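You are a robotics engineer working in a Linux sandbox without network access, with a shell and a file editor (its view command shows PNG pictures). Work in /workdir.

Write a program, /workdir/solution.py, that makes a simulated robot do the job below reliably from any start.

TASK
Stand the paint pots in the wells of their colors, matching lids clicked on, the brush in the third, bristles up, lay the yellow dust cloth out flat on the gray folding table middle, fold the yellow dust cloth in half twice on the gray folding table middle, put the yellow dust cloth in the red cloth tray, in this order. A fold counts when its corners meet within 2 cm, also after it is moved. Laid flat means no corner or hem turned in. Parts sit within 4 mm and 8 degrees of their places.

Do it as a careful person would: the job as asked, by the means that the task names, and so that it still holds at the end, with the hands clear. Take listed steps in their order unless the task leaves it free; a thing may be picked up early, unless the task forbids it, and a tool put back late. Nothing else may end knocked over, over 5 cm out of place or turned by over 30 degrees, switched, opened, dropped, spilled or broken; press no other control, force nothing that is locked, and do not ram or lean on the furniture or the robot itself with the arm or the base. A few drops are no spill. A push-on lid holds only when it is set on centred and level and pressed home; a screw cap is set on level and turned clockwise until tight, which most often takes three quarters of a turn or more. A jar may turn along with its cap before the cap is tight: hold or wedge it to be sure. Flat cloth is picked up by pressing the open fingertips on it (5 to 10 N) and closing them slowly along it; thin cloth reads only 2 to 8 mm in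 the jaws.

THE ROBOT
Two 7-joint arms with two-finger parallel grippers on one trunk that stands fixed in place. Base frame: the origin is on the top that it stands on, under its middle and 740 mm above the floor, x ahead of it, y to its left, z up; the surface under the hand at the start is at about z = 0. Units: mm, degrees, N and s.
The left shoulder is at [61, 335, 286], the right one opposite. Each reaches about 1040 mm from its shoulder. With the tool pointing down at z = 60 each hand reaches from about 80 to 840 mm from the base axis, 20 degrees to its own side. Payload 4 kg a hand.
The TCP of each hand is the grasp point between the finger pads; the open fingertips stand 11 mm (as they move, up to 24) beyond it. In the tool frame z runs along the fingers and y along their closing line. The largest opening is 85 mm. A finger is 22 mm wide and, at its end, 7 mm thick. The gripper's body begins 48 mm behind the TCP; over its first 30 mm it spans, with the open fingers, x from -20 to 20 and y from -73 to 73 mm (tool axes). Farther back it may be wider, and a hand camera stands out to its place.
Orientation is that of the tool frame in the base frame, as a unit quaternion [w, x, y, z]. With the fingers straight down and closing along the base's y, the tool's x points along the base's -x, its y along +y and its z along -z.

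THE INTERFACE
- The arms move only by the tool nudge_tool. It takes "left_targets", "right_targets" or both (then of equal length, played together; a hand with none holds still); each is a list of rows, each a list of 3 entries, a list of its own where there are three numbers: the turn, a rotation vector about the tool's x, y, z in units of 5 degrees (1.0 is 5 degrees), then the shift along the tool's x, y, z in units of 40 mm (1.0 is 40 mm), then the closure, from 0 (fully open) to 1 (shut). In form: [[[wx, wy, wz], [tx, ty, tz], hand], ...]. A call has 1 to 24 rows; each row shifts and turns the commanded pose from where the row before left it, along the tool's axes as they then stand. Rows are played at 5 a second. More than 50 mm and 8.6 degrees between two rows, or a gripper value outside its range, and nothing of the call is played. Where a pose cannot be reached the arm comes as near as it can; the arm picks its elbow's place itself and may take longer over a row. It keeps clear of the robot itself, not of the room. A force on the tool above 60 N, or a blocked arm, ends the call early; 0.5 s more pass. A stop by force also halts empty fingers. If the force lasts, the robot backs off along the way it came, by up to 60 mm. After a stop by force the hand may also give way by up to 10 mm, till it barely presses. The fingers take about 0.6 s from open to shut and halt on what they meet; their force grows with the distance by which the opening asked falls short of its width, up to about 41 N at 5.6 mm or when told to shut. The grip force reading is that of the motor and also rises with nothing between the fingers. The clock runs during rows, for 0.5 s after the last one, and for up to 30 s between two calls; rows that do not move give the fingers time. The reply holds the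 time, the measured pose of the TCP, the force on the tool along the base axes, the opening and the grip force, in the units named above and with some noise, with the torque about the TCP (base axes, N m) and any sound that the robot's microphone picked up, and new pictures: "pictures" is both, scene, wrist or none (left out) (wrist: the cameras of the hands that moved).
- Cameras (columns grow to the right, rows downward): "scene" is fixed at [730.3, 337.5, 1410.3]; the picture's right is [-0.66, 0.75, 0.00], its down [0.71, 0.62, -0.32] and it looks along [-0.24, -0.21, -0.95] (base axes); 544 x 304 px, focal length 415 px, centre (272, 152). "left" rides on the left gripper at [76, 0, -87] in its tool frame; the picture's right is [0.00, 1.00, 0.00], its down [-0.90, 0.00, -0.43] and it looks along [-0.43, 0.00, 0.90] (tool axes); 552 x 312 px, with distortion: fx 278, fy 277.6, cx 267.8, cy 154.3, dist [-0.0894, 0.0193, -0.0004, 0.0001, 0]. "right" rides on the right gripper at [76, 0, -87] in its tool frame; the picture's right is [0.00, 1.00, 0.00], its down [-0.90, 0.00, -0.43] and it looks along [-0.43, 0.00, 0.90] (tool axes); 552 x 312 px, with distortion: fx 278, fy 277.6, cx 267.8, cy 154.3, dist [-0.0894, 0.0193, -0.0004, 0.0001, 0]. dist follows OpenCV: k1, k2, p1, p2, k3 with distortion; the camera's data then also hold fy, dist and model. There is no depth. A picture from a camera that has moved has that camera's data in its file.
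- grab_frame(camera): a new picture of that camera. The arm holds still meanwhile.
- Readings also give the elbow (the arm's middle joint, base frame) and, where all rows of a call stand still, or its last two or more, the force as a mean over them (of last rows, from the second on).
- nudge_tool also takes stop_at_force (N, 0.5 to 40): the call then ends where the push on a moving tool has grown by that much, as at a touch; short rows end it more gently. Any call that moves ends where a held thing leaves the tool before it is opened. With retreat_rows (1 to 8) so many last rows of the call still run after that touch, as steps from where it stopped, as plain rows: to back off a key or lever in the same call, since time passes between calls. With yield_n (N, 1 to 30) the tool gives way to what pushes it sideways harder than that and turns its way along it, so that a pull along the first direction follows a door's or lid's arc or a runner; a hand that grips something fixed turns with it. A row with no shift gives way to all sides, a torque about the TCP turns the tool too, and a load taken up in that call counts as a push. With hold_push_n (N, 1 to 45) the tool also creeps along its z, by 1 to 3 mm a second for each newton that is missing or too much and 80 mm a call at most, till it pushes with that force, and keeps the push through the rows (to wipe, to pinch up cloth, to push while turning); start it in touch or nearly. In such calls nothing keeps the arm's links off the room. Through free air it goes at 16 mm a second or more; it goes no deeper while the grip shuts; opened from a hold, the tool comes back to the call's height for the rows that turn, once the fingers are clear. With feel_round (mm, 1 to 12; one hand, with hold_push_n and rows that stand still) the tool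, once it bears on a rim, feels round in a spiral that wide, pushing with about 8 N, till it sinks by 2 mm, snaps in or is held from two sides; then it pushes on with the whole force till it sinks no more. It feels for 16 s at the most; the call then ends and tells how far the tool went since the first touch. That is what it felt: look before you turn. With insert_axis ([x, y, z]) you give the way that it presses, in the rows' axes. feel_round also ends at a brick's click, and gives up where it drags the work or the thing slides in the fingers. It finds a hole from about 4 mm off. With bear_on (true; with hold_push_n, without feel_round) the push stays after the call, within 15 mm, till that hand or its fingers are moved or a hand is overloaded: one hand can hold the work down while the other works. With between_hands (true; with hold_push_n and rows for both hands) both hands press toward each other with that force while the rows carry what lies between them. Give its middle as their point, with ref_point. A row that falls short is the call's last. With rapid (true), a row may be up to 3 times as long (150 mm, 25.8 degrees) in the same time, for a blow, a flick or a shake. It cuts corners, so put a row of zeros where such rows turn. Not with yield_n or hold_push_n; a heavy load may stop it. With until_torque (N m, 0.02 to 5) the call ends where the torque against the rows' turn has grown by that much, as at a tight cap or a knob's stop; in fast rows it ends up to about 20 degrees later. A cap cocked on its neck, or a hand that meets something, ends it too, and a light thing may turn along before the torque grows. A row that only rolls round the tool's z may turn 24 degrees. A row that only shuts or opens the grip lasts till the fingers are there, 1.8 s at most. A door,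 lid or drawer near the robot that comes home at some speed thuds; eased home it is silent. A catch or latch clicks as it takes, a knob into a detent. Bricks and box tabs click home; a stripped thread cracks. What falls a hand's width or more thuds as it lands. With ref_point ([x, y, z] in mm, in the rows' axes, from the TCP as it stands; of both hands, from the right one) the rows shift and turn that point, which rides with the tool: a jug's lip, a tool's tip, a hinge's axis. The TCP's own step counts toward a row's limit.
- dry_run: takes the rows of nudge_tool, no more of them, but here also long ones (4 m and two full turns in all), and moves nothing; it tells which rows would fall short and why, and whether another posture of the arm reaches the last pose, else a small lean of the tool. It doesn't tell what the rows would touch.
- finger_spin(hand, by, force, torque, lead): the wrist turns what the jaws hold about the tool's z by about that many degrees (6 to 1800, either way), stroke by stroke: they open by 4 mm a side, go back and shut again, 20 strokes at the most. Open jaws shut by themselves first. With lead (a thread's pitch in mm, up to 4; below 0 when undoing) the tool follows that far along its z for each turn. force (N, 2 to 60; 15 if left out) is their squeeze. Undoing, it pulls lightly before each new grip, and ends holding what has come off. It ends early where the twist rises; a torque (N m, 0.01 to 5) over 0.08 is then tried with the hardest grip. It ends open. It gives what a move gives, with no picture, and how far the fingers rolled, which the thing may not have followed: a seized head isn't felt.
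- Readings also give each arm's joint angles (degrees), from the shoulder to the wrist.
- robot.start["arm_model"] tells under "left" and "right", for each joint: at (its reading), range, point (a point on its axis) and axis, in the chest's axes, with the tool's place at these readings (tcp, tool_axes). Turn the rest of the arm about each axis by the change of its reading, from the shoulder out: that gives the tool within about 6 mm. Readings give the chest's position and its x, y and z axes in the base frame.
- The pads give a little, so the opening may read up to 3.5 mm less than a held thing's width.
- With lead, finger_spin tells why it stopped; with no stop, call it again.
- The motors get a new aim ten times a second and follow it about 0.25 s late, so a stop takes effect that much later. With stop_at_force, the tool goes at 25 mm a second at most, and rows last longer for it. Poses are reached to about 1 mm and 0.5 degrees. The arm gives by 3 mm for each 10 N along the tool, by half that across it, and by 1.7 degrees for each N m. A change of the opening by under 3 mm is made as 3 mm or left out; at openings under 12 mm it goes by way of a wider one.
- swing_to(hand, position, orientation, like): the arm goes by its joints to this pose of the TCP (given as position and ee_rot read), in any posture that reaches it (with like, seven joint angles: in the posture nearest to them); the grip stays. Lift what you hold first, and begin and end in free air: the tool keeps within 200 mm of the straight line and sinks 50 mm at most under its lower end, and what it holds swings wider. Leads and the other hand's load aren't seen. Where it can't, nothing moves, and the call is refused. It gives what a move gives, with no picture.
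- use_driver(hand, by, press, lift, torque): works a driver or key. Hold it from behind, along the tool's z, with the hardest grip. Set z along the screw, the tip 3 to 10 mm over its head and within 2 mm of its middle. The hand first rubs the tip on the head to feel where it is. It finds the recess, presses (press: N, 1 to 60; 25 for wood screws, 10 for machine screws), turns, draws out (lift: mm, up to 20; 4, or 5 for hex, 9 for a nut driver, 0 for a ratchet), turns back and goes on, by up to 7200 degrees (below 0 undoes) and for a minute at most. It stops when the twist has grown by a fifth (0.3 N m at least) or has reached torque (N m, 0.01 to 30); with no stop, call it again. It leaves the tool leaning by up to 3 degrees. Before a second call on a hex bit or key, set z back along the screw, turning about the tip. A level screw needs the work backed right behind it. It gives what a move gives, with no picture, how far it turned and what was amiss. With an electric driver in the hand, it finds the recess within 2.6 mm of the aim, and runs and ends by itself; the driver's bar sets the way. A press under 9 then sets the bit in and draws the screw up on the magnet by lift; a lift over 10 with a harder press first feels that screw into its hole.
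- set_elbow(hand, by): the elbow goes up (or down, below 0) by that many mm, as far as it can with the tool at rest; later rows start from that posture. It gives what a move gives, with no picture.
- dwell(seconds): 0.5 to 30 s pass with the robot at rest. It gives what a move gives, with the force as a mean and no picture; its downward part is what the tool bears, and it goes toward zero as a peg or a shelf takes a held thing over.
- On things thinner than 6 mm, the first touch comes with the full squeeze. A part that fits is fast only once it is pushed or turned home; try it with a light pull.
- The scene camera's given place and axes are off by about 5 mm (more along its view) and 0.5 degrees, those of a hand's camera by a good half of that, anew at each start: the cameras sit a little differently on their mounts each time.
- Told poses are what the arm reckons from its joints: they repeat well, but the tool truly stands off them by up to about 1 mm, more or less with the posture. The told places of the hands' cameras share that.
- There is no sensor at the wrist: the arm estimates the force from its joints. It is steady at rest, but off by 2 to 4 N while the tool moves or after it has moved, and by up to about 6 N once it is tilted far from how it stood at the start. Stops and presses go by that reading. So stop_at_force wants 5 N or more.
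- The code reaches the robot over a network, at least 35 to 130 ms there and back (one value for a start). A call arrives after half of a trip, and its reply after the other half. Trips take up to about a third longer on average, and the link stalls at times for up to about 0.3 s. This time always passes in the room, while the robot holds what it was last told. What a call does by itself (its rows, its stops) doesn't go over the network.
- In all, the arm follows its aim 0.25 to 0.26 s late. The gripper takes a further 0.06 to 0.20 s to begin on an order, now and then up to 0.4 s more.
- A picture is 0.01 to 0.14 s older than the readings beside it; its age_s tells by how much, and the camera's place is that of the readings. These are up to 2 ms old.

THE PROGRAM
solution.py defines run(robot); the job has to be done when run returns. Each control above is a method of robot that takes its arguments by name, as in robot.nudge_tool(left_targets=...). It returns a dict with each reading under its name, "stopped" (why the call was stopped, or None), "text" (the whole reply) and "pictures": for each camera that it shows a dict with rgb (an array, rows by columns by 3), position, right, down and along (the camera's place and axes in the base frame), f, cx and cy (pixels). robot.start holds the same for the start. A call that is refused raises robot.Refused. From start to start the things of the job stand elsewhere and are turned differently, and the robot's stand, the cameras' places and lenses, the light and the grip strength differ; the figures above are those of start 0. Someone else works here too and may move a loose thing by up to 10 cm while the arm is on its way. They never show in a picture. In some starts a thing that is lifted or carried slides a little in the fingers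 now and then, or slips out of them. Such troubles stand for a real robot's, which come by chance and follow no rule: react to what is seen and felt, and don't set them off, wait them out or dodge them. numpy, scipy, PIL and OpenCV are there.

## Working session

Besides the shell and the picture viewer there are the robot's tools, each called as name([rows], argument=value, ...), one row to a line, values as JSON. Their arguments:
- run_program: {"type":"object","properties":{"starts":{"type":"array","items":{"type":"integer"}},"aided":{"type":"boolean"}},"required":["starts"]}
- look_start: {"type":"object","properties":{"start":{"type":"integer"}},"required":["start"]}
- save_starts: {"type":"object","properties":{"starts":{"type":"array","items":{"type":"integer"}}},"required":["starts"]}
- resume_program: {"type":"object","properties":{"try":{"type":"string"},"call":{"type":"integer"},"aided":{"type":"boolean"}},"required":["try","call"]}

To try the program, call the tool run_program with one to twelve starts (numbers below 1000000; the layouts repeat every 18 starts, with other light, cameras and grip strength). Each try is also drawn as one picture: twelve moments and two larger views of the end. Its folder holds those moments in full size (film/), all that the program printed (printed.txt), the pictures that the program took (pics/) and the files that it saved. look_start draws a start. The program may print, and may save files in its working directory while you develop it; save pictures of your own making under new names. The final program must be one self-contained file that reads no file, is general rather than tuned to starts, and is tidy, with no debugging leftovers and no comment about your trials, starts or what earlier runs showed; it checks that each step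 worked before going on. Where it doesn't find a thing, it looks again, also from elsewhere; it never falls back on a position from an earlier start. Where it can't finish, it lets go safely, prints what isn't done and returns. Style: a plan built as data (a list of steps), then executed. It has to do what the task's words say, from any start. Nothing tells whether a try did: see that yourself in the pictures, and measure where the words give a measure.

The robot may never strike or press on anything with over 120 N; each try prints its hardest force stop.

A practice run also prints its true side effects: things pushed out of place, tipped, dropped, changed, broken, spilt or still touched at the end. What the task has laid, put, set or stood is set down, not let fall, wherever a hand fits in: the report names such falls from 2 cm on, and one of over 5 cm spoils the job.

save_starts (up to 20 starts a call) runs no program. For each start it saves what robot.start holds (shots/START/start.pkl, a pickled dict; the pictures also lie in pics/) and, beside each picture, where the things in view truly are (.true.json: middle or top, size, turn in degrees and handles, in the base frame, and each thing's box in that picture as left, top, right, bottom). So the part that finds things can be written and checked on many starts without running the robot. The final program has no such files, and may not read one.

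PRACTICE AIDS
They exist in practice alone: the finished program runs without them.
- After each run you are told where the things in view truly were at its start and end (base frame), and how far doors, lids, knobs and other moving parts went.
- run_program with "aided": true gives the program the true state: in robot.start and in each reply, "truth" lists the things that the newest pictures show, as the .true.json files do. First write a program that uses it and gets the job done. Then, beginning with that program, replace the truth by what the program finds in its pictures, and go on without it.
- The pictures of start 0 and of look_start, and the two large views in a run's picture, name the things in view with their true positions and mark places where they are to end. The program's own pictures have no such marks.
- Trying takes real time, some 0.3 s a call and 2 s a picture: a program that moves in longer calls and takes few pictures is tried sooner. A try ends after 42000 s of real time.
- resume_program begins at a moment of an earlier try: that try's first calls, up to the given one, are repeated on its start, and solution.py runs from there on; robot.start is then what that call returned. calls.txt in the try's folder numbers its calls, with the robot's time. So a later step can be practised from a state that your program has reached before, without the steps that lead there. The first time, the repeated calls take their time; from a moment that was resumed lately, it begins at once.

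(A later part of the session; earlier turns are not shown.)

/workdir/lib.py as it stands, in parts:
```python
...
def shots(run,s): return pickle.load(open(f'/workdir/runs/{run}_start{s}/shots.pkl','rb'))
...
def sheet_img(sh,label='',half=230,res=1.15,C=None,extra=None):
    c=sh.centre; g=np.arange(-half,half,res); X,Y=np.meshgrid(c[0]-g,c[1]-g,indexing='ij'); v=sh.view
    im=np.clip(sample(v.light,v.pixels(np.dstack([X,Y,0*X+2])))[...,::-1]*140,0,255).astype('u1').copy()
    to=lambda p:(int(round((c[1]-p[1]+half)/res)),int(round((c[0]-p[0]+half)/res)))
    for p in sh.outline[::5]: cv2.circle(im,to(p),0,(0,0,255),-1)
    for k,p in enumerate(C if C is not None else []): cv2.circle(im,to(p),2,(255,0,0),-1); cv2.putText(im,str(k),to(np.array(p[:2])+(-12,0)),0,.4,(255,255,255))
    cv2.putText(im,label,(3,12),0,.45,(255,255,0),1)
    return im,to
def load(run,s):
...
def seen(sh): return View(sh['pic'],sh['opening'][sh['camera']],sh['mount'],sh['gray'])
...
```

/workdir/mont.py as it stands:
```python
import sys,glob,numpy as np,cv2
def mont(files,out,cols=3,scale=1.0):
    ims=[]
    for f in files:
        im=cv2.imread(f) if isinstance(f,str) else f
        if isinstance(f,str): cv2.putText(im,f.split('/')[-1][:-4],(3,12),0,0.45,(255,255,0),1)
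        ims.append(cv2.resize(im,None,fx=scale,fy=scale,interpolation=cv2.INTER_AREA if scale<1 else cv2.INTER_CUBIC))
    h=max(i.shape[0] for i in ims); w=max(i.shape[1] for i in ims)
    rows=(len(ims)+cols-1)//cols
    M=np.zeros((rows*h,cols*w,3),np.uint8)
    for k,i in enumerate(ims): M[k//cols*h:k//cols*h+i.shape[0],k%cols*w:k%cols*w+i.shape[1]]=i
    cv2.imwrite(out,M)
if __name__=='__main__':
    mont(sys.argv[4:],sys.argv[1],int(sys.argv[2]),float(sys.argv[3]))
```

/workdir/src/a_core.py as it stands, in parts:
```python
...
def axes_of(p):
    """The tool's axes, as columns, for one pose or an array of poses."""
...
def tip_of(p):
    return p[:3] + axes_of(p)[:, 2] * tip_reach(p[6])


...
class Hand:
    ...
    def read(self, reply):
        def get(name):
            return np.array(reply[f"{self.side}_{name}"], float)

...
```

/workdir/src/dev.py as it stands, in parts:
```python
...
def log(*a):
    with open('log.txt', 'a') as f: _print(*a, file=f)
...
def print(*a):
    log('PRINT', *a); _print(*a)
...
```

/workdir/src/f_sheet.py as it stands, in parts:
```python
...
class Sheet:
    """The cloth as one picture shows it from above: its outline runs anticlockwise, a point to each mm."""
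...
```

```bash
cd /workdir; for s in 12 28 48 46 84 64 120 138 156 174 192 210; do echo "== $s" $(grep "^VARIANT" runs/011_start$s/log.txt); grep "^GRIP fold\|^RES fold" runs/011_start$s/log.txt | cut -c1-150 | tr '\n' ';'; echo; done; echo; for s in 12 30 48 66 84 102 120 138 156 174 192 210; do echo "== $s" $(grep "^VARIANT" runs/010_start$s/log.txt); grep "^GRIP\|^RES fold" runs/010_start$s/log.txt | cut -c1-120 | tr '\n' ';'; echo; done; grep -n "V = \|opening\|VARIANT" src/x3.py | cut -c1-200
```

```text
== 12 VARIANT 1 22 25 0 56
GRIP fold1 [2.4, 2.4];RES fold1 [-4. -4.] [-4. -1.];GRIP fold2 [4.9, 4.9];RES fold2 spread 18 along [ 4.  8. -9. -3.] side [ 3.  3. -2. -5.];
== 28 VARIANT 1 32 25 0 50
GRIP fold1 [2.5, 2.5];RES fold1 [ 3. -4.] [-1. -5.];GRIP fold2 [2.5, 2.8];RES fold2 spread 144 along [ -5.   0.  59. -54.] side [-56. -42.  19.  79.];
== 48 VARIANT 1 22 40 0 62
GRIP fold1 [2.4, 2.4];RES fold1 [-5. -4.] [-4. -1.];GRIP fold2 [8.8, 13.2];RES fold2 spread 100 along [  4.   0. -48.  42.] side [ 45.  35. -40. -41.];
== 46 VARIANT 1 32 40 0 56
GRIP fold1 [2.4, 2.9];RES fold1 [ 3. -4.] [-1. -3.];GRIP fold2 [2.9, 2.4];RES fold2 spread 86 along [  1.  11.  19. -30.] side [-38. -39.  41.  36.];
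== 84 VARIANT 1 27 25 0 50
GRIP fold1 [2.4, 2.4];RES fold1 [-9.  0.] [-9. -2.];GRIP fold2 [3.6, 2.4];RES fold2 spread 95 along [  6.  -8. -24.  26.] side [ 41.  24. -49. -17.];
== 64 VARIANT 1 42 25 0 62
GRIP fold1 [2.3, 2.0];RES fold1 [-11.  -9.] [ -4. -11.];GRIP fold2 [6.0, 4.8];RES fold2 spread 44 along [-9. 22. -5. -8.] side [ 16. -15. -15.  14.];
== 120 VARIANT 1 27 40 0 56
GRIP fold1 [2.4, 2.4];RES fold1 [-4. -4.] [-4. -2.];GRIP fold2 [4.4, 4.8];RES fold2 spread 19 along [ 5.  8. -9. -4.] side [ 2.  6. -3. -6.];
== 138 VARIANT 1 42 40 0 50
GRIP fold1 [2.4, 2.4];RES fold1 [-7. -1.] [-7. -1.];GRIP fold2 [4.0, 2.4];RES fold2 spread 80 along [ 1. -7. -6. 11.] side [ 38.  30. -26. -42.];
== 156 VARIANT 1 27 32 22 62
GRIP fold1 [2.8, 2.4];RES fold1 [-4. -5.] [-4. -1.];GRIP fold2 [3.5, 12.2];RES fold2 spread 123 along [-10.   0. -30.  38.] side [ 56.  50. -64. -42.];
== 174 VARIANT 1 36 32 22 56
GRIP fold1 [2.5, 2.5];RES fold1 [-4. -5.] [-5. -3.];GRIP fold2 [3.7, 8.7];RES fold2 spread 21 along [  6.   9. -10.  -5.] side [ 5.  6. -3. -7.];
== 192 VARIANT 1 17 32 0 50
GRIP fold1 [2.4, 2.4];RES fold1 [-3. -5.] [-4. -1.];GRIP fold2 [5.2, 3.2];RES fold2 spread 25 along [ 12. -10. -10.   8.] side [ 7. -7. -2.  1.];
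== 210 VARIANT 2 27 32 0 62
GRIP fold1 [2.4, 2.4];RES fold1 [-4. -4.] [-4. -1.];GRIP fold2 [3.6, 13.2];RES fold2 spread 97 along [  1.   9. -33.  22.] side [ 43.  42. -32. -52.];

== 12 VARIANT A A 0
GRIP drape1 [2.4, 1.9];GRIP fold1 [2.4, 2.4];RES fold1 [-5.  1.] [-5.  1.];GRIP fold2 [2.7, 2.4];RES fold2 [[-7.0, 9.0], [12.0, -10.0], [5.0, -10.0], [-9.0, 12.0]];GRIP tray [4.3];
== 30 VARIANT B B 0
GRIP drape1 [2.0, 2.0];GRIP fold1 [2.3, 2.3];RES fold1 [ 3. -4.] [ 1. -6.];GRIP fold2 [4.1, 3.2];RES fold2 [[-5.0, 7.0], [1.0, -4.0], [7.0, -7.0], [-2.0, 4.0]];GRIP tray [3.5];
== 48 VARIANT C C 0
GRIP drape1 [2.4, 2.4];GRIP fold1 [2.8, 2.8];RES fold1 [-5.  1.] [-5.  2.];GRIP fold2 [2.8, 2.4];RES fold2 [[6.0, 9.0], [8.0, -17.0], [-4.0, -11.0], [-10.0, 19.0]];GRIP tray [3.6];
== 66 VARIANT D D 0
GRIP drape1 [2.3, 2.0];GRIP fold1 [2.3, 2.3];RES fold1 [ 6. -4.] [ 1. -4.];GRIP fold2 [3.2, 2.9];RES fold2 [[-9.0, 12.0], [4.0, -6.0], [9.0, -12.0], [-4.0, 8.0]];GRIP tray [3.2];
== 84 VARIANT A B 1
GRIP drape1 [2.0, 2.4];GRIP fold1 [2.4, 2.4];RES fold1 [-7.  1.] [-7.  1.];GRIP fold2 [1.5, 2.4];RES fold2 [[-7.0, 2.0], [9.0, -11.0], [4.0, -13.0], [-5.0, 21.0]];GRIP tray [4.1];
== 102 VARIANT B C 1
GRIP drape1 [2.3, 2.0];GRIP fold1 [2.3, 2.3];RES fold1 [ 5. -5.] [ 1. -4.];GRIP fold2 [3.5, 2.3];RES fold2 [[-5.0, 3.0], [3.0, 1.0], [4.0, -3.0], [-1.0, -2.0]];GRIP tray [3.2];
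== 120 VARIANT C D 1
GRIP drape1 [2.4, 2.4];GRIP fold1 [2.4, 2.4];RES fold1 [-5.  0.] [-5.  2.];GRIP fold2 [2.4, 2.4];RES fold2 [[4.0, 5.0], [2.0, -5.0], [-6.0, -3.0], [0.0, 4.0]];GRIP tray [4.4, 6.4];
== 138 VARIANT D A 1
GRIP drape1 [2.4, 2.4];GRIP fold1 [2.4, 2.4];RES fold1 [ 6. -4.] [ 2. -4.];GRIP fold2 [4.0, 2.8];RES fold2 [[-8.0, 10.0], [4.0, -8.0], [6.0, -8.0], [-2.0, 6.0]];GRIP tray [4.0];
== 156 VARIANT A C 2
GRIP drape1 [2.4, 2.8];GRIP fold1 [2.8, 2.4];RES fold1 [-4. -4.] [-3. -2.];GRIP fold2 [4.9, 5.6];RES fold2 [[10.0, 6.0], [-3.0, -4.0], [-6.0, 1.0], [-1.0, -2.0]];GRIP tray [4.5];
== 174 VARIANT B D 2
GRIP drape1 [2.5, 1.9];GRIP fold1 [2.5, 2.5];RES fold1 [ 5. -3.] [ 1. -4.];GRIP fold2 [5.3, 3.7];RES fold2 [[-4.0, -1.0], [3.0, -9.0], [0.0, 2.0], [1.0, 8.0]];GRIP tray [4.3];
== 192 VARIANT C A 2
GRIP drape1 [2.0, 2.4];GRIP fold1 [2.4, 2.4];RES fold1 [-4. -5.] [-4. -2.];GRIP fold2 [4.8, 2.4];RES fold2 [[1.0, 62.0], [-1.0, 59.0], [-55.0, -62.0], [54.0, -58.0]];GRIP tray [2.0];
== 210 VARIANT D B 2
GRIP drape1 [2.9, 2.4];GRIP fold1 [2.4, 2.4];RES fold1 [ 5. -4.] [ 1. -4.];GRIP fold2 [5.5, 4.0];RES fold2 [[-6.0, -2.0], [2.0, -10.0], [-1.0, 2.0], [4.0, 10.0]];GRIP tray [4.3];
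5:def fold_hold(Q, i, opening, inset, **kw):
9:    return Hold([Grip(a + u * inset, bearing(u) + 90, opening), Grip(b - u * inset, bearing(u) + 90, opening)],
10:                apart(a, b) - 2 * inset - 2, length / 2 - opening / 2, inset, **kw)
12:def corner_hold(C, i, j, side, other, opening, **kw):
13:    c = C.mean(0); grips = [Grip(C[k] + unit(unit(C[k-1] - C[k]) + unit(C[(k+1) % 4] - C[k])) * opening / 2, bearing(unit(C[k-1] - C[k]) + unit(C[(k+1) % 4] - C[k])), opening, 20) for k in (i, j)]
14:    lead = opening / 2 * 0.707
15:    return Hold(grips, side - 2 * lead - 2, other - lead - opening / 4, lead, bearing(c - (C[i] + C[j]) / 2), **kw)
18:def stack_grip(tip, inward, opening, thick, G, play=0):
19:    roll = math.degrees(thick / opening) * (G in 'BC')
20:    return Grip(tip + heading(inward) * (opening / 2 - 4), inward, opening, play, thick / 2 + 1 if roll else thick, 0, roll, G in 'BD', 12 if G == 'D' else 7)
29:    V = [12, 30, 48, 66, 84, 102, 120, 138, 156, 174, 192, 210].index(START)
31:    log('VARIANT', G2, G4, mode)
41:        H.pinch(taken, lambda s: [truth(b, h.side, tag + s) for h in taken if watch]); log('GRIP', tag, [h.opening for h in taken])
50:        H.let_go(list(taken), min(44, hold.grips[0].opening + 2))
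71:                        keys = np.array([pose(g.held + (goal - g.held) * f, z, w[-1, 3] + turn * t, opening=0) for f, z, t in ((.08, 45, .1), (.3, 88, .35), (.55, 98, .65), (.8, 70, .9), (.96, 32, 
```

```bash
cd /workdir; grep -A3 "pinch<g<\|touch_down<pinch" runs/015_start12/log.txt | cut -c1-200 | head -70; python3 - <<'E'
from lib import *
S=load('015',12)
print(S[33]['truth']['yellow dust cloth'])
E
```

```text
[166.1] travel<touch_down<pinch rows 16 real 17  
     l 381.9 -11.4 153.2 -71.7 -0.5 -0.1 40.5 | err 0.0 -0.0 -1.1 0.2 | F 0.5 0.5 -1.2 | q 29 34 -26 94 17 56 11
     r 199.5 -42.1 152.8 97.9 0.1 -0.7 40.5 | err -0.3 -0.5 -1.5 -0.1 | F -0.6 0.2 -0.9 | q 64 15 0 122 0 44 34
[167.3] ELBOW from [ 29.  34. -26.  94.  17.  56.  11.]
--
[170.3] touch_down<pinch<g rows 4 real 13 {'hold_push_n': 7} 
     r 200.9 -40.3 23.9 97.9 0.2 0.6 40.8 | err 0.1 0.3 -2.2 0.0 | F 0.0 -1.3 7.6 | q 63 34 0 130 1 15 33
     l 381.8 -12.0 23.3 -71.6 -0.1 -0.2 41.3 | err -0.1 -0.6 -2.0 0.3 | F -1.6 1.6 7.9 | q 38 45 -13 101 15 36 12
[172.9] pinch<g<lay rows 3 real 34 {'hold_push_n': 7} 
     r 201.8 -39.0 25.6 97.9 0.3 0.8 0.0 | err 0.9 1.3 4.0 0.0 | F 0.0 1.2 4.4 | q 63 33 -1 130 1 15 33
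     l 382.4 -13.2 25.1 -71.7 -0.1 -0.2 2.4 | err 0.6 -1.2 4.2 -0.1 | F -0.7 -0.7 7.2 | q 38 44 -13 101 15 36 12
[174.1] play_out<_outed<pinch rows 3 real 13  
--
[191.8] travel<touch_down<pinch rows 18 real 19  
     l 380.2 -15.4 154.1 -81.6 0.0 -0.3 39.7 | err 0.1 0.6 -0.2 0.1 | F -0.7 1.1 -1.6 | q 40 31 -10 95 6 54 29
     r 197.6 -40.9 153.4 -74.7 -0.2 -0.4 40.8 | err 0.7 0.8 -0.9 0.3 | F -1.1 -1.3 -2.2 | q 67 15 4 122 -1 44 -138
[193.5] play_out<_outed<touch_down rows 5 real 10  
--
[194.8] touch_down<pinch<g rows 4 real 16 {'hold_push_n': 7} 
     r 197.2 -41.3 23.7 -75.2 -0.0 -0.3 41.3 | err 0.3 0.4 -1.6 -0.2 | F -0.9 -0.8 6.8 | q 66 34 2 130 -4 16 -135
     l 380.5 -16.2 23.6 -81.5 0.1 -0.4 40.0 | err 0.4 -0.2 -1.7 0.1 | F -1.1 2.0 7.2 | q 41 44 -8 101 10 35 26
[197.3] pinch<g<lay rows 3 real 34 {'hold_push_n': 7} 
     r 198.2 -40.6 25.6 -74.9 0.3 0.0 1.9 | err 1.0 0.7 3.9 0.3 | F 0.1 -0.1 6.5 | q 66 33 3 130 -4 16 -135
     l 380.6 -17.2 25.0 -81.8 0.2 -0.2 2.4 | err 0.1 -1.0 3.6 -0.3 | F -1.1 1.7 7.2 | q 42 44 -8 101 10 36 26
[198.5] play_out<_outed<pinch rows 3 real 18  
--
[262.5] travel<touch_down<pinch rows 11 real 14  
     l 258.3 285.9 154.8 -3.5 -10.1 0.5 40.5 | err 0.3 0.5 -0.9 -0.2 | F 0.1 0.1 -1.6 | q 56 10 53 134 -10 51 8
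     r 85.5 117.4 153.1 93.0 0.6 -0.1 41.3 | err -0.0 0.2 -1.2 0.2 | F 0.9 -0.2 -0.8 | q 70 31 -25 99 16 54 -9
[263.8] ELBOW from [ 70.  31. -25.  99.  16.  54.  -9.]
--
[268.2] touch_down<pinch<g rows 4 real 17 {'hold_push_n': 7} 
     r 85.9 117.3 23.8 92.9 0.1 0.1 41.3 | err 0.4 0.1 -1.5 0.1 | F -0.5 -0.1 8.6 | q 82 42 -7 106 9 32 -2
     l 257.5 285.1 24.3 -3.6 -9.9 0.4 40.8 | err -0.5 -0.3 -2.4 -0.3 | F 0.7 -1.4 7.5 | q 31 34 28 143 -45 23 42
[270.8] pinch<g<lay rows 3 real 31 {'hold_push_n': 7} 
     r 88.8 120.3 25.6 92.8 0.4 0.4 2.4 | err 2.9 3.0 4.4 -0.2 | F 1.9 2.1 7.8 | q 82 42 -7 106 9 32 -2
     l 255.1 284.4 26.3 -3.7 -10.4 0.5 1.9 | err -2.0 -0.7 4.2 -0.1 | F -3.1 -3.9 11.2 | q 32 34 29 143 -44 24 41
[272.0] play_out<_outed<pinch rows 3 real 16  
--
[336.8] travel<touch_down<pinch rows 9 real 20  
     l 388.0 106.1 153.1 13.8 -0.6 -0.1 40.5 | err -1.0 1.0 -1.2 0.1 | F 0.3 0.3 -1.6 | q 32 23 -2 109 1 48 -48
     r 145.5 51.8 153.4 13.8 0.0 -0.1 40.8 | err 0.0 -0.1 -0.9 0.1 | F 0.3 -1.6 -1.5 | q 77 22 -1 110 0 48 -64
[339.2] play_out<_outed<touch_down rows 5 real 14  
--
[341.1] touch_down<pinch<g rows 4 real 17 {'hold_push_n': 7} 
     r 145.1 52.0 24.0 13.8 -0.1 -0.1 40.5 | err -0.4 0.1 -1.3 0.1 | F 0.3 -0.3 6.7 | q 77 38 -1 117 1 25 -64
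     l 390.2 105.5 23.6 13.9 0.2 0.1 40.8 | err 1.2 0.4 -1.7 0.2 | F -0.2 1.3 7.6 | q 34 38 -1 116 2 26 -49
[347.9] pinch<g<lay rows 3 real 154 {'hold_push_n': 7} 
     r 145.3 52.0 25.8 13.8 0.2 0.3 4.9 | err 0.2 0.0 3.8 -0.0 | F 1.2 -1.9 8.1 | q 77 38 0 117 1 25 -64
     l 391.2 105.8 25.5 13.9 0.5 0.1 2.4 | err 1.0 0.3 4.2 0.0 | F -0.8 1.4 7.1 | q 34 38 -1 116 2 26 -49
[349.1] play_out<_outed<pinch rows 3 real 29  
--
[373.4] travel<touch_down<pinch rows 20 real 25  
     l 359.2 250.7 151.7 -0.0 -4.0 -2.5 55.9 | err -0.8 -0.4 -0.3 0.3 | F 1.7 1.0 -2.3 | q 4 16 -8 121 -1 46 -12
     r 222.9 252.0 149.6 179.9 0.1 -2.7 53.2 | err -0.3 0.1 -1.8 0.2 | F -1.0 -1.2 -0.2 | q 61 54 -35 58 29 78 89
[374.9] ELBOW from [ 61.  54. -35.  58.  29.  78.  89.]
--
[377.9] touch_down<pinch<g rows 4 real 37 {'hold_push_n': 7} 
     r 222.8 252.7 21.7 179.8 -0.1 -2.1 54.0 | err -0.4 0.8 -0.7 0.1 | F -1.8 -2.0 7.0 | q 67 59 -16 66 17 59 95
     l 358.5 250.9 21.4 0.1 -4.1 -2.0 53.7 | err 0.2 0.1 -1.3 0.1 | F -1.2 0.6 6.9 | q 8 35 -6 129 1 20 -14
[381.9] pinch<g<scoop rows 14 real 98 {'hold_push_n': 7} 
     r 222.9 233.9 26.1 179.7 -0.0 -9.1 3.2 | err 0.2 1.0 2.2 -0.1 | F -0.7 0.1 6.6 | q 68 62 -16 61 17 69 95
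     l 359.2 232.4 25.6 0.0 -4.4 -9.0 5.7 | err 0.7 1.3 2.7 -0.1 | F -0.7 4.7 6.3 | q -3 36 -15 129 -3 19 -7
[383.1] play_out<_outed<pinch rows 3 real 17  
--
[435.8] travel<touch_down<pinch rows 20 real 30  
     l 360.1 264.1 154.3 -0.7 -9.9 -2.2 52.9 | err -0.2 -0.2 0.9 0.0 | F 0.2 0.8 -1.6 | q -5 20 -17 116 2 54 -12
     r 226.1 265.7 154.4 178.9 -3.8 -2.4 51.3 | err 2.1 -0.3 1.8 -0.4 | F -0.4 -0.5 -0.1 | q 68 53 -13 52 7 79 101
[437.4] play_out<_outed<touch_down rows 5 real 15  
--
{'name': 'yellow dust cloth', 'centre': [278.0, 47.0, 18.0], 'corners': [[327.0, 94.0, 1.0], [197.0, 115.0, 1.0], [180.0, -45.0, 2.0], [371.0, -62.0, 13.0]], 'top_z': 61.0, 'own_corners': [[327.0, 94.0, 1.0], [197.0, 115.0, 1.0], [180.0, -45.0, 2.0], [403.0, -5.0, 1.0]], 'lies_open': 0.34}
```

```bash
cd /workdir; cat > t_seq.py <<'E'
import sys,re
from lib import *
run=sys.argv[1]; ims=[]
half=int(sys.argv[2]); res=float(sys.argv[3]); cols=int(sys.argv[4])
for a in sys.argv[5:]:
    s,_,ns=a.partition(':'); S=load(run,int(s)); L=open(f'runs/{run}_start{s}/log.txt').read().split('\n')
    evs=[(i,int(re.search(r'\| n(\d+)',l).group(1))) for i,l in enumerate(L) if l.startswith('EV') and ' see ' in l and '| n' in l]
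    for k,(i,n) in enumerate(evs):
        if ns and n not in eval('['+ns+']'): continue
        sh=S[n]; c=sh['truth']['yellow dust cloth']; v=seen(sh); t=Sheet(v,np.array(c['centre'][:2])); t.view=v
        nxt=L[i:evs[k+1][0] if k+1<len(evs) else None]; pin=[l.split('pinch')[1].split('|')[0].strip() for l in nxt if l.startswith('EV') and ' pinch' in l]
        im,to=sheet_img(t,f'{s}:{n} {c["lies_open"]} {" ".join(pin)}',half,res,c['own_corners'])
        for j,l in enumerate(nxt):
            if 'touch_down<pinch' in l and 'hold_push' in l:
                for m in nxt[j+1:j+3]:
                    if m.startswith('     l ') or m.startswith('     r '):
                        p=np.array(m.split('|')[0].split()[1:],float); tp=tip_of(p); ax=axes_of(p)
                        for sg in (-1,1):
                            q=[tp+ax[:,1]*sg*(p[6]/2+d)+ax[:,0]*w for d,w in ((0,-11),(0,11),(7,11),(7,-11))]
                            cv2.polylines(im,[np.array([to(x) for x in q])],True,(255,0,255),1)
        ims.append(im)
mont(ims,'v/a.png',cols)
E
python3 t_seq.py 015 240 1.5 5 0:41,42,46,47,48 1:34,35,36,38,39 5:33,37,38,39,40 7:36,37,38,40,41
```

```text
(no output)
```

View /workdir/v/a.png

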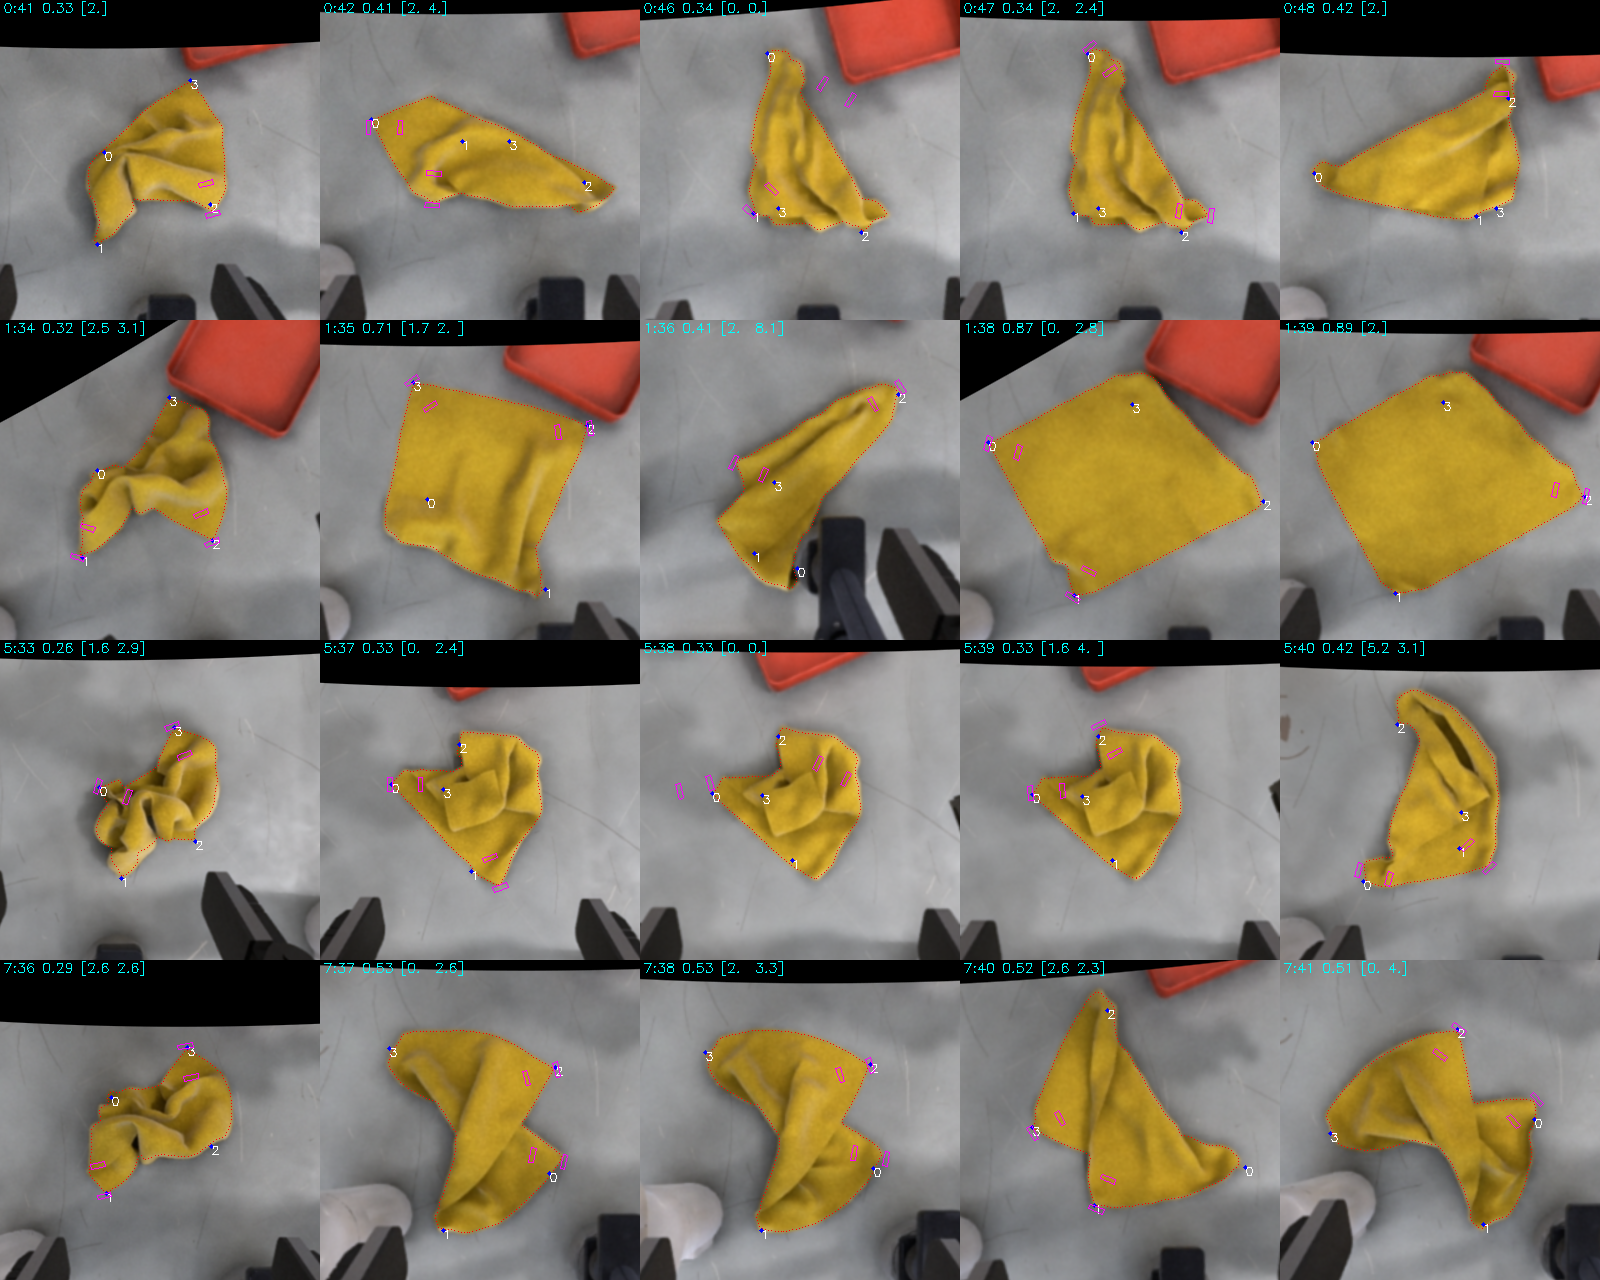

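```bash
cd /workdir; for s in 0 5 9; do grep -B7 -A3 "^\[.*arm was blocked" runs/015_start$s/log.txt | cut -c1-210 | head -24; echo; done
```

```text
[245.2] pinch<g<lay rows 3 real 95 {'hold_push_n': 7} 
     l 282.5 240.1 27.0 -0.7 -10.1 -0.2 2.0 | err -1.0 -0.2 3.9 -0.0 | F -1.5 -0.3 6.5 | q 24 33 9 136 -21 23 5
     r 188.4 166.9 26.1 87.1 0.2 4.1 3.6 | err 1.1 0.9 4.6 -0.2 | F 0.8 0.0 6.0 | q 71 46 -6 97 6 34 7
[246.4] play_out<_outed<pinch rows 3 real 15  
     l 283.0 240.1 50.2 -0.8 -9.9 -0.2 2.0 | err 0.8 0.0 0.0 -0.1 | F -0.1 0.5 -1.2 | q 27 29 12 135 -19 28 2
     r 186.9 165.4 46.9 87.2 0.1 3.9 4.0 | err -1.5 -1.6 -2.4 0.1 | F 0.4 1.7 0.4 | q 70 43 -7 96 6 37 7
EV 246 pinch [2. 4.] 
[249.9] play_out<_outed<lay rows 22 real 46  stopped in row 14 (left hand): the arm was blocked; the commanded pose is now the measured one
     l 322.3 164.4 379.7 11.9 -6.3 -8.5 2.0 | err -101.1 88.1 31.7 -8.1 | F -8.8 -3.3 0.8 | q 34 0 12 94 -10 89 -33
     r 198.3 69.6 379.2 83.1 2.6 2.2 2.8 | err -55.4 163.0 31.2 -6.9 | F 8.5 3.9 2.1 | q 65 13 -9 78 4 86 9
PRINT lay the cloth out flat: the way is barred: stopped in row 14 (left hand): the arm was blocked; the commanded pose is now the measured one

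[174.6] play_out<_outed<pinch rows 3 real 21  
     r 342.0 -96.4 48.8 -66.8 -1.4 3.9 1.6 | err -0.6 -0.8 -0.4 -0.0 | F 0.7 -1.0 -0.9 | q 32 32 -5 122 -3 24 -101
     l 264.7 4.8 51.6 -199.5 0.0 0.0 2.9 | err -0.7 1.4 -0.4 -0.0 | F 1.2 -0.9 -0.9 | q 46 35 -16 117 18 30 125
EV 175 pinch [1.6 2.9] 
[179.6] play_out<_outed<lay rows 22 real 81  
     r 320.4 -165.9 347.0 -60.4 -2.3 0.1 1.9 | err -14.8 4.5 -1.0 -0.4 | F -27.8 8.5 -0.1 | q 30 1 -1 98 -1 83 -91
     l 123.2 -111.1 350.4 -148.2 2.6 -0.7 3.1 | err 19.8 -2.8 2.4 1.8 | F 28.4 -8.3 0.7 | q 78 18 -8 77 5 84 62
[181.1] play_out<_outed<lay rows 21 real 23  stopped in row 5 (left hand): the arm was blocked; the commanded pose is now the measured one
     r 349.1 -89.0 301.2 -59.7 -1.4 0.3 1.6 | err -74.6 -248.9 259.2 0.3 | F -8.0 3.8 0.6 | q 35 11 -5 95 0 75 -99
     l 163.0 -28.6 304.5 -152.1 7.1 0.1 2.9 | err -34.4 -245.7 263.7 -2.1 | F 9.3 -3.0 1.1 | q 72 9 -9 98 9 73 69
PRINT lay the cloth out flat: the way is barred: stopped in row 5 (left hand): the arm was blocked; the commanded pose is now the measured one
--
[347.1] pinch<g<lay rows 3 real 183 {'hold_push_n': 7} 
     l 178.9 208.2 27.9 -16.5 -19.0 5.4 6.0 | err 1.2 -2.0 3.5 -0.1 | F 0.8 -5.9 8.3 | q 37 34 4 141 -19 25 2
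     r 199.4 59.8 26.0 -46.2 0.6 1.0 7.2 | err 1.3 4.4 4.3 0.0 | F 1.5 3.2 6.9 | q 72 39 2 114 -2 26 -114
[348.7] play_out<_outed<pinch rows 3 real 23  
     l 178.6 209.5 50.0 -16.5 -19.0 5.5 5.2 | err 0.5 1.1 -0.5 -0.0 | F 1.3 -4.3 -0.9 | q 39 30 6 140 -17 30 0
     r 198.4 56.7 46.2 -46.2 0.0 0.4 3.1 | err -1.0 -3.1 -2.8 0.0 | F 1.2 4.2 -1.4 | q 71 36 2 113 -3 30 -114
EV 349 pinch [5.2 3.1] 
[351.8] play_out<_outed<lay rows 27 real 53  stopped in row 13 (right hand): the arm was blocked; the commanded pose is now the measured one
     l 190.1 227.9 377.2 29.1 -3.9 -0.1 2.9 | err -300.3 142.7 29.2 -20.9 | F 1.1 -12.0 0.2 | q 42 -19 5 108 -1 93 -66
     r 221.2 65.1 378.0 -42.0 2.9 9.4 3.1 | err -207.1 211.7 30.0 18.0 | F -1.5 11.1 0.0 | q 68 8 1 85 -1 77 -109
PRINT lay the cloth out flat: the way is barred: stopped in row 13 (right hand): the arm was blocked; the commanded pose is now the measured one
--

[455.3] pinch<g<lay rows 3 real 113 {'hold_push_n': 7} 
     r 256.2 115.3 28.4 -64.5 -1.9 3.8 6.1 | err -1.0 0.7 4.5 0.0 | F -1.8 -0.9 6.6 | q 54 45 -15 100 13 34 -140
     l 143.8 67.0 25.8 61.2 2.3 3.5 2.5 | err 1.5 0.0 3.2 0.3 | F 3.0 0.0 7.0 | q 84 32 12 136 -12 15 -124
[456.5] play_out<_outed<pinch rows 3 real 19  
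     r 255.5 113.8 49.2 -64.6 -2.1 3.6 4.3 | err -0.6 -1.6 -2.2 -0.1 | F -2.6 -1.1 -0.2 | q 54 42 -16 100 12 37 -140
     l 143.3 67.2 48.1 61.1 2.2 3.5 2.5 | err -0.6 0.1 -0.6 -0.2 | F 1.9 0.6 0.4 | q 86 28 14 135 -10 20 -125
EV 456 pinch [4.3 2.5] 
[459.2] play_out<_outed<lay rows 24 real 42  stopped in row 11 (left hand): the arm was blocked; the commanded pose is now the measured one
     r 276.1 127.8 330.5 -47.3 -3.3 -0.8 2.9 | err -39.1 298.2 -17.5 12.7 | F -8.4 -4.3 0.9 | q 51 31 -22 63 8 90 -118
     l 159.7 62.9 330.7 62.0 11.1 2.3 2.5 | err 76.3 171.2 -17.3 32.0 | F 7.3 3.7 2.1 | q 97 -4 15 107 12 78 -147
PRINT lay the cloth out flat: the way is barred: stopped in row 11 (left hand): the arm was blocked; the commanded pose is now the measured one
```

```bash
cd /workdir; awk '/^EV 338 plan/,/^EV 355/' runs/015_start0/log.txt | cut -c1-260; echo; awk '/^EV 262 plan/,/^EV 277/' runs/015_start5/log.txt | cut -c1-260; echo;  awk '/^EV 275 plan/,/^EV 290/' runs/015_start4/log.txt | cut -c1-260
```

```text
EV 338 plan ['0@20', '3@21'] span 240 cost 3 at [240, 70] course 90 
[347.6] travel<touch_down<pinch rows 25 real 29  
     l 208.5 83.6 158.4 -134.5 -0.2 -0.3 40.0 | err 4.7 7.9 4.1 1.8 | F -0.3 1.5 -0.7 | q 175 -37 92 129 44 59 24
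     r 359.0 -51.5 190.3 -26.1 -0.1 -0.1 41.2 | err -60.3 -106.6 36.0 24.3 | F 0.3 0.4 -0.2 | q 68 23 34 105 -15 57 -53
[348.9] ELBOW from [ 68.  23.  34. 105. -15.  57. -53.]
     r 359.7 -52.2 190.9 -26.0 -0.1 0.1 41.2 | err 0.7 -0.7 0.6 0.1 | F 0.6 -0.7 -0.5 | q 59 21 22 104 -10 56 -59
[350.0] ELBOW from [175. -37.  92. 129.  44.  59.  24.]
     l 208.5 83.8 158.4 -134.4 -0.2 -0.2 40.0 | err 0.0 0.2 0.0 0.1 | F 0.0 0.5 -0.8 | q 175 -33 95 129 41 55 29
[350.8] play_out<_outed<touch_down rows 7 real 2  
     r 371.8 -30.8 159.8 -31.2 -0.1 0.1 41.2 | err -47.5 -85.9 134.5 19.2 | F 0.6 0.8 0.5 | q 59 27 22 103 -12 53 -63
     l 208.3 83.6 157.3 -134.5 -0.3 -0.2 40.0 | err 4.5 7.9 132.0 1.8 | F -0.2 0.0 -0.7 | q 175 -34 94 129 42 56 27
[351.6] touch_down<pinch<g rows 4 real 3 {'hold_push_n': 7} 
     r 371.7 -31.0 157.4 -31.2 0.1 0.2 41.2 | err -0.1 -0.2 -2.4 -0.0 | F 0.8 0.8 0.6 | q 59 27 22 103 -12 52 -63
     l 209.3 83.1 155.6 -134.5 0.1 -0.6 40.0 | err 1.0 -0.5 -1.7 0.0 | F -0.6 -0.5 0.6 | q 175 -34 94 130 43 56 27
[353.6] pinch<g<lay rows 3 real 6 {'hold_push_n': 7} 
     r 371.4 -31.1 152.4 -31.2 0.1 0.2 0.0 | err -0.3 -0.1 -5.0 0.0 | F 1.0 0.8 0.7 | q 59 27 22 104 -13 51 -63
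     l 210.2 82.7 155.8 -134.5 0.1 -0.6 0.0 | err 0.9 -0.4 0.2 0.0 | F -0.4 0.4 -0.5 | q 176 -34 95 129 42 55 28
[354.8] play_out<_outed<pinch rows 3 real 4  
     r 372.0 -30.6 177.7 -31.1 0.1 0.3 0.0 | err 0.6 0.5 0.3 0.1 | F -0.2 -0.2 0.0 | q 59 25 22 101 -11 55 -64
     l 209.0 83.3 180.6 -134.4 -0.2 -0.5 0.0 | err -1.2 0.6 -0.2 0.1 | F -0.5 -0.5 -1.3 | q 172 -33 90 127 38 60 31
EV 355 pinch [0. 0.] 

EV 262 plan ['0@21', '2@16'] span 240 cost 1 at [270, 50] course 75 
[271.0] travel<touch_down<pinch rows 30 real 26  
     l 341.3 42.3 166.5 -164.6 0.2 0.0 40.0 | err 5.9 47.6 12.2 9.7 | F 0.3 -0.5 1.2 | q 175 -52 94 109 55 76 66
     r 355.5 -180.7 205.5 -21.8 -0.8 1.7 41.5 | err -60.4 -82.2 50.6 38.8 | F 0.1 -1.3 0.9 | q 16 11 -10 115 0 54 -48
[271.9] ELBOW from [175. -52.  94. 109.  55.  76.  66.]
     l 341.1 42.4 166.5 -164.6 0.7 -0.2 40.0 | err -0.2 0.1 0.0 0.0 | F -0.1 -0.3 1.8 | q 175 -51 95 109 54 74 67
[272.6] play_out<_outed<touch_down rows 7 real 2  
     l 342.1 41.7 165.6 -164.6 0.7 -0.2 40.0 | err 6.7 47.0 140.3 9.7 | F 0.4 -0.2 1.6 | q 175 -51 95 109 54 74 67
     r 366.6 -164.7 171.5 -29.3 -1.0 1.9 41.5 | err -49.3 -66.2 145.6 31.2 | F -0.7 -0.8 0.9 | q 19 16 -9 116 0 48 -57
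[274.0] touch_down<pinch<g rows 4 real 4 {'hold_push_n': 7} 
     l 342.5 41.9 160.4 -164.6 0.7 -0.2 40.0 | err 0.4 0.2 -5.2 0.0 | F 0.3 -0.5 1.2 | q 176 -51 96 110 55 74 66
     r 367.0 -164.4 164.5 -29.3 -1.0 1.9 41.5 | err 0.4 0.3 -7.0 0.0 | F 0.2 0.1 0.5 | q 19 17 -9 116 1 47 -57
[275.9] pinch<g<lay rows 3 real 7 {'hold_push_n': 7} 
     l 343.6 41.5 156.6 -164.1 0.3 -0.5 0.0 | err 1.1 -0.4 -3.8 0.5 | F 1.1 -0.1 2.5 | q 175 -53 95 110 56 74 66
     r 367.0 -163.9 158.7 -29.3 -1.1 2.0 0.0 | err 0.0 0.5 -5.8 -0.0 | F -0.1 -0.4 1.2 | q 19 18 -9 117 1 46 -57
[277.1] play_out<_outed<pinch rows 3 real 4  
     l 343.0 41.3 180.7 -164.1 0.4 -0.6 0.0 | err -0.6 -0.2 -0.9 0.0 | F 1.6 1.1 0.2 | q 174 -51 92 108 53 76 67
     r 367.0 -163.7 183.5 -29.3 -1.0 1.9 0.0 | err 0.0 0.2 -0.2 -0.0 | F 0.9 -0.6 -1.7 | q 19 15 -9 114 0 51 -57
EV 277 pinch [0. 0.] 

EV 275 plan ['0@23'] span 0 cost 1 at [240, 150] course 90 
[281.7] SWING real 17 
     l 349.4 430.0 260.3 -0.1 0.1 -0.0 85.2 | err -0.6 0.0 0.3 -0.1 | F -0.9 -2.1 -1.1 | q -10 3 10 113 -1 64 20
[281.7] SWING real 0 it found no way there; nothing moved
     r 292.1 -269.5 262.2 19.9 -0.2 0.1 44.0 | err 22.2 -628.4 80.0 8.3 | F 1.3 -1.1 -2.1 | q 59 -9 39 122 6 66 -3
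PRINT lay the cloth out flat: the way is barred: it found no way there; nothing moved
[285.2] travel<look<lay_flat rows 10 real 9  
     l 521.1 51.6 287.9 -19.6 23.8 -8.7 85.2 | err 1.4 1.1 -0.9 0.4 | F -0.7 -0.9 -1.5 | q 27 17 -10 96 14 43 -24
[286.8] look<lay_flat<execute rows 1 real 5  
     l 521.0 51.6 287.9 -19.6 23.8 -8.7 85.2 | err -0.1 0.0 0.0 0.0 | F -0.6 -0.9 -1.5 | q 27 17 -10 96 14 44 -24
SHOT 42 look<lay_flat<execute CLOTH [[272, 382, 1], [276, 322, 1], [303, 110, 11], [445, 132, 3]] open 0.4 top 33.0
[289.2] travel<look<see rows 8 real 7  
     l 221.9 224.0 318.3 -0.4 25.7 -0.1 85.2 | err -0.0 1.0 -0.5 -0.4 | F -0.5 -2.4 -2.5 | q 32 -32 -18 129 11 64 -51
[290.0] look<see<g rows 1 real 2  
     l 222.3 223.6 318.5 -0.2 25.5 -0.1 85.2 | err 0.4 0.6 -0.3 -0.2 | F -0.4 -2.5 -2.7 | q 32 -31 -18 128 11 64 -51
SHOT 43 look<see<g CLOTH [[272, 382, 1], [276, 322, 1], [303, 110, 11], [445, 132, 3]] open 0.4 top 33.0
EV 290 see share 0.40 sides [-41, -137, -12, -171] worst 25 rough 3.1 | n43 open 0.4 top 33 z [1, 1, 11, 3] 03:304 12:214 01:60 23:144 02:274 13:254
```

```bash
cd /workdir; python3 - <<'E'
import pickle,numpy as np
for run,ss in (('011',(12,28,48,46,84,64,120,138,156,174,192,210)),('010',(156,174,192,210))):
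  for s in ss:
    S=pickle.load(open(f'runs/{run}_start{s}/shots.pkl','rb'))
    out=[]
    for sh in S:
        if sh['tag'].startswith('fold'):
            c=sh['truth'].get('yellow dust cloth')
            if c:
                C=np.array(c['own_corners']); d=lambda i,j:int(np.linalg.norm(C[i]-C[j]))
                out.append(f"{sh['tag']}/{sh['camera'][0]} 01:{d(0,1)} 23:{d(2,3)} top{c['top_z']:.0f} op{sh['opening'].get(sh['camera'],0) if 'opening' in sh else ''}")
    print(run,s,' | '.join(out[:6]))
E
sed -n 28,94p src/x3.py | grep -n "mode == 2\|fold_hold" | cut -c1-250
```

```text
011 12 fold1/l 01:274 23:274 top9 op85.3 | fold2a/r 01:274 23:274 top8 op56.7 | fold2a/l 01:274 23:274 top8 op56.7 | fold2b/r 01:222 23:231 top26 op6.5 | fold2b/l 01:222 23:231 top26 op4.9 | fold2c/r 01:215 23:226 top45 op4.9
011 28 fold1/l 01:271 23:273 top14 op85.1 | fold2a/r 01:269 23:270 top11 op50.4 | fold2a/l 01:269 23:270 top11 op49.3 | fold2b/r 01:235 23:257 top21 op2.5 | fold2b/l 01:235 23:257 top21 op2.8 | fold2c/r 01:229 23:257 top42 op2.5
011 48 fold1/l 01:275 23:274 top13 op85.2 | fold2a/r 01:273 23:274 top11 op63.2 | fold2a/l 01:273 23:274 top11 op62.8 | fold2b/r 01:226 23:229 top26 op9.2 | fold2b/l 01:226 23:229 top26 op13.2 | fold2c/r 01:224 23:233 top47 op8.8
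011 46 fold1/l 01:273 23:273 top13 op85.2 | fold2a/r 01:269 23:270 top10 op56.9 | fold2a/l 01:269 23:270 top10 op55.9 | fold2b/r 01:231 23:233 top25 op8.4 | fold2b/l 01:231 23:233 top25 op7.9 | fold2c/r 01:226 23:233 top44 op2.9
011 84 fold1/l 01:275 23:275 top12 op84.8 | fold2a/r 01:275 23:275 top13 op50.8 | fold2a/l 01:275 23:275 top13 op50.4 | fold2b/r 01:235 23:240 top23 op3.6 | fold2b/l 01:235 23:240 top23 op5.6 | fold2c/r 01:233 23:248 top42 op3.6
011 64 fold1/l 01:272 23:272 top15 op85.2 | fold2a/r 01:272 23:272 top17 op62.4 | fold2a/l 01:272 23:272 top17 op62.0 | fold2b/r 01:215 23:227 top23 op6.4 | fold2b/l 01:215 23:227 top23 op5.2 | fold2c/r 01:203 23:219 top45 op6.0
011 120 fold1/l 01:274 23:274 top13 op85.1 | fold2a/r 01:274 23:274 top9 op55.2 | fold2a/l 01:274 23:274 top9 op55.7 | fold2b/r 01:224 23:231 top24 op4.4 | fold2b/l 01:224 23:231 top24 op6.4 | fold2c/r 01:212 23:221 top43 op4.4
011 138 fold1/l 01:275 23:275 top13 op84.8 | fold2a/r 01:275 23:275 top12 op50.8 | fold2a/l 01:275 23:275 top12 op50.0 | fold2b/r 01:236 23:238 top23 op6.8 | fold2b/l 01:236 23:238 top23 op5.6 | fold2c/r 01:231 23:239 top42 op4.0
011 156 fold1/l 01:275 23:275 top14 op82.9 | fold2a/r 01:275 23:275 top11 op62.6 | fold2a/l 01:275 23:275 top11 op61.2 | fold2b/r 01:226 23:229 top22 op3.5 | fold2b/l 01:226 23:229 top22 op12.2 | fold2c/r 01:221 23:224 top44 op3.5
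011 174 fold1/l 01:273 23:274 top13 op85.2 | fold2a/r 01:273 23:274 top12 op56.7 | fold2a/l 01:273 23:274 top12 op55.2 | fold2b/r 01:227 23:228 top24 op3.7 | fold2b/l 01:227 23:228 top24 op10.8 | fold2c/r 01:210 23:218 top46 op3.7
011 192 fold1/l 01:274 23:275 top13 op84.8 | fold2a/r 01:274 23:275 top9 op50.8 | fold2a/l 01:274 23:275 top9 op50.0 | fold2b/r 01:234 23:237 top24 op5.2 | fold2b/l 01:234 23:237 top24 op3.2 | fold2c/r 01:225 23:228 top45 op5.2
011 210 fold1/l 01:274 23:274 top14 op85.2 | fold2a/r 01:274 23:274 top10 op62.4 | fold2a/l 01:274 23:274 top10 op63.1 | fold2b/r 01:226 23:229 top22 op3.6 | fold2b/l 01:226 23:229 top22 op13.2 | fold2c/r 01:222 23:226 top43 op3.6
010 156 fold1/l 01:275 23:274 top13 op85.0 | fold2a/r 01:275 23:274 top10 op56.0 | fold2a/l 01:275 23:274 top10 op55.6 | fold2b/r 01:236 23:236 top23 op4.9 | fold2b/l 01:236 23:236 top23 op5.6 | fold2c/r 01:228 23:228 top42 op4.9
010 174 fold1/l 01:273 23:275 top13 op85.2 | fold2a/l 01:273 23:275 top11 op40.3 | fold2a/r 01:273 23:275 top11 op40.0 | fold2b/l 01:219 23:229 top22 op5.3 | fold2b/r 01:219 23:229 top22 op9.6 | fold2c/l 01:219 23:230 top41 op5.3
010 192 fold1/l 01:275 23:275 top13 op85.2 | fold2a/r 01:275 23:275 top10 op39.6 | fold2a/l 01:275 23:275 top10 op40.8 | fold2b/r 01:238 23:258 top23 op4.8 | fold2b/l 01:238 23:258 top23 op2.4 | fold2c/r 01:230 23:255 top43 op4.8
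010 210 fold1/l 01:274 23:275 top15 op84.8 | fold2a/l 01:273 23:275 top10 op40.4 | fold2a/r 01:273 23:275 top10 op39.6 | fold2b/l 01:214 23:223 top27 op5.5 | fold2b/r 01:214 23:223 top27 op10.3 | fold2c/l 01:218 23:228 top44 op5.5
31:        h = fold_hold(Q, longside(Q), op, inset, release=(18, -35))
51:    after2 = (lambda Q: H.ease(side_hold(Q).grips)) if mode == 2 else (lambda Q: classic(Q[[3, 0, 1, 2]])[0])
52:    f1 = lambda Q: fold_hold(Q, longside(Q), 40, 12, release=(18, -35), after=after2)
64:    if mode == 2:
```

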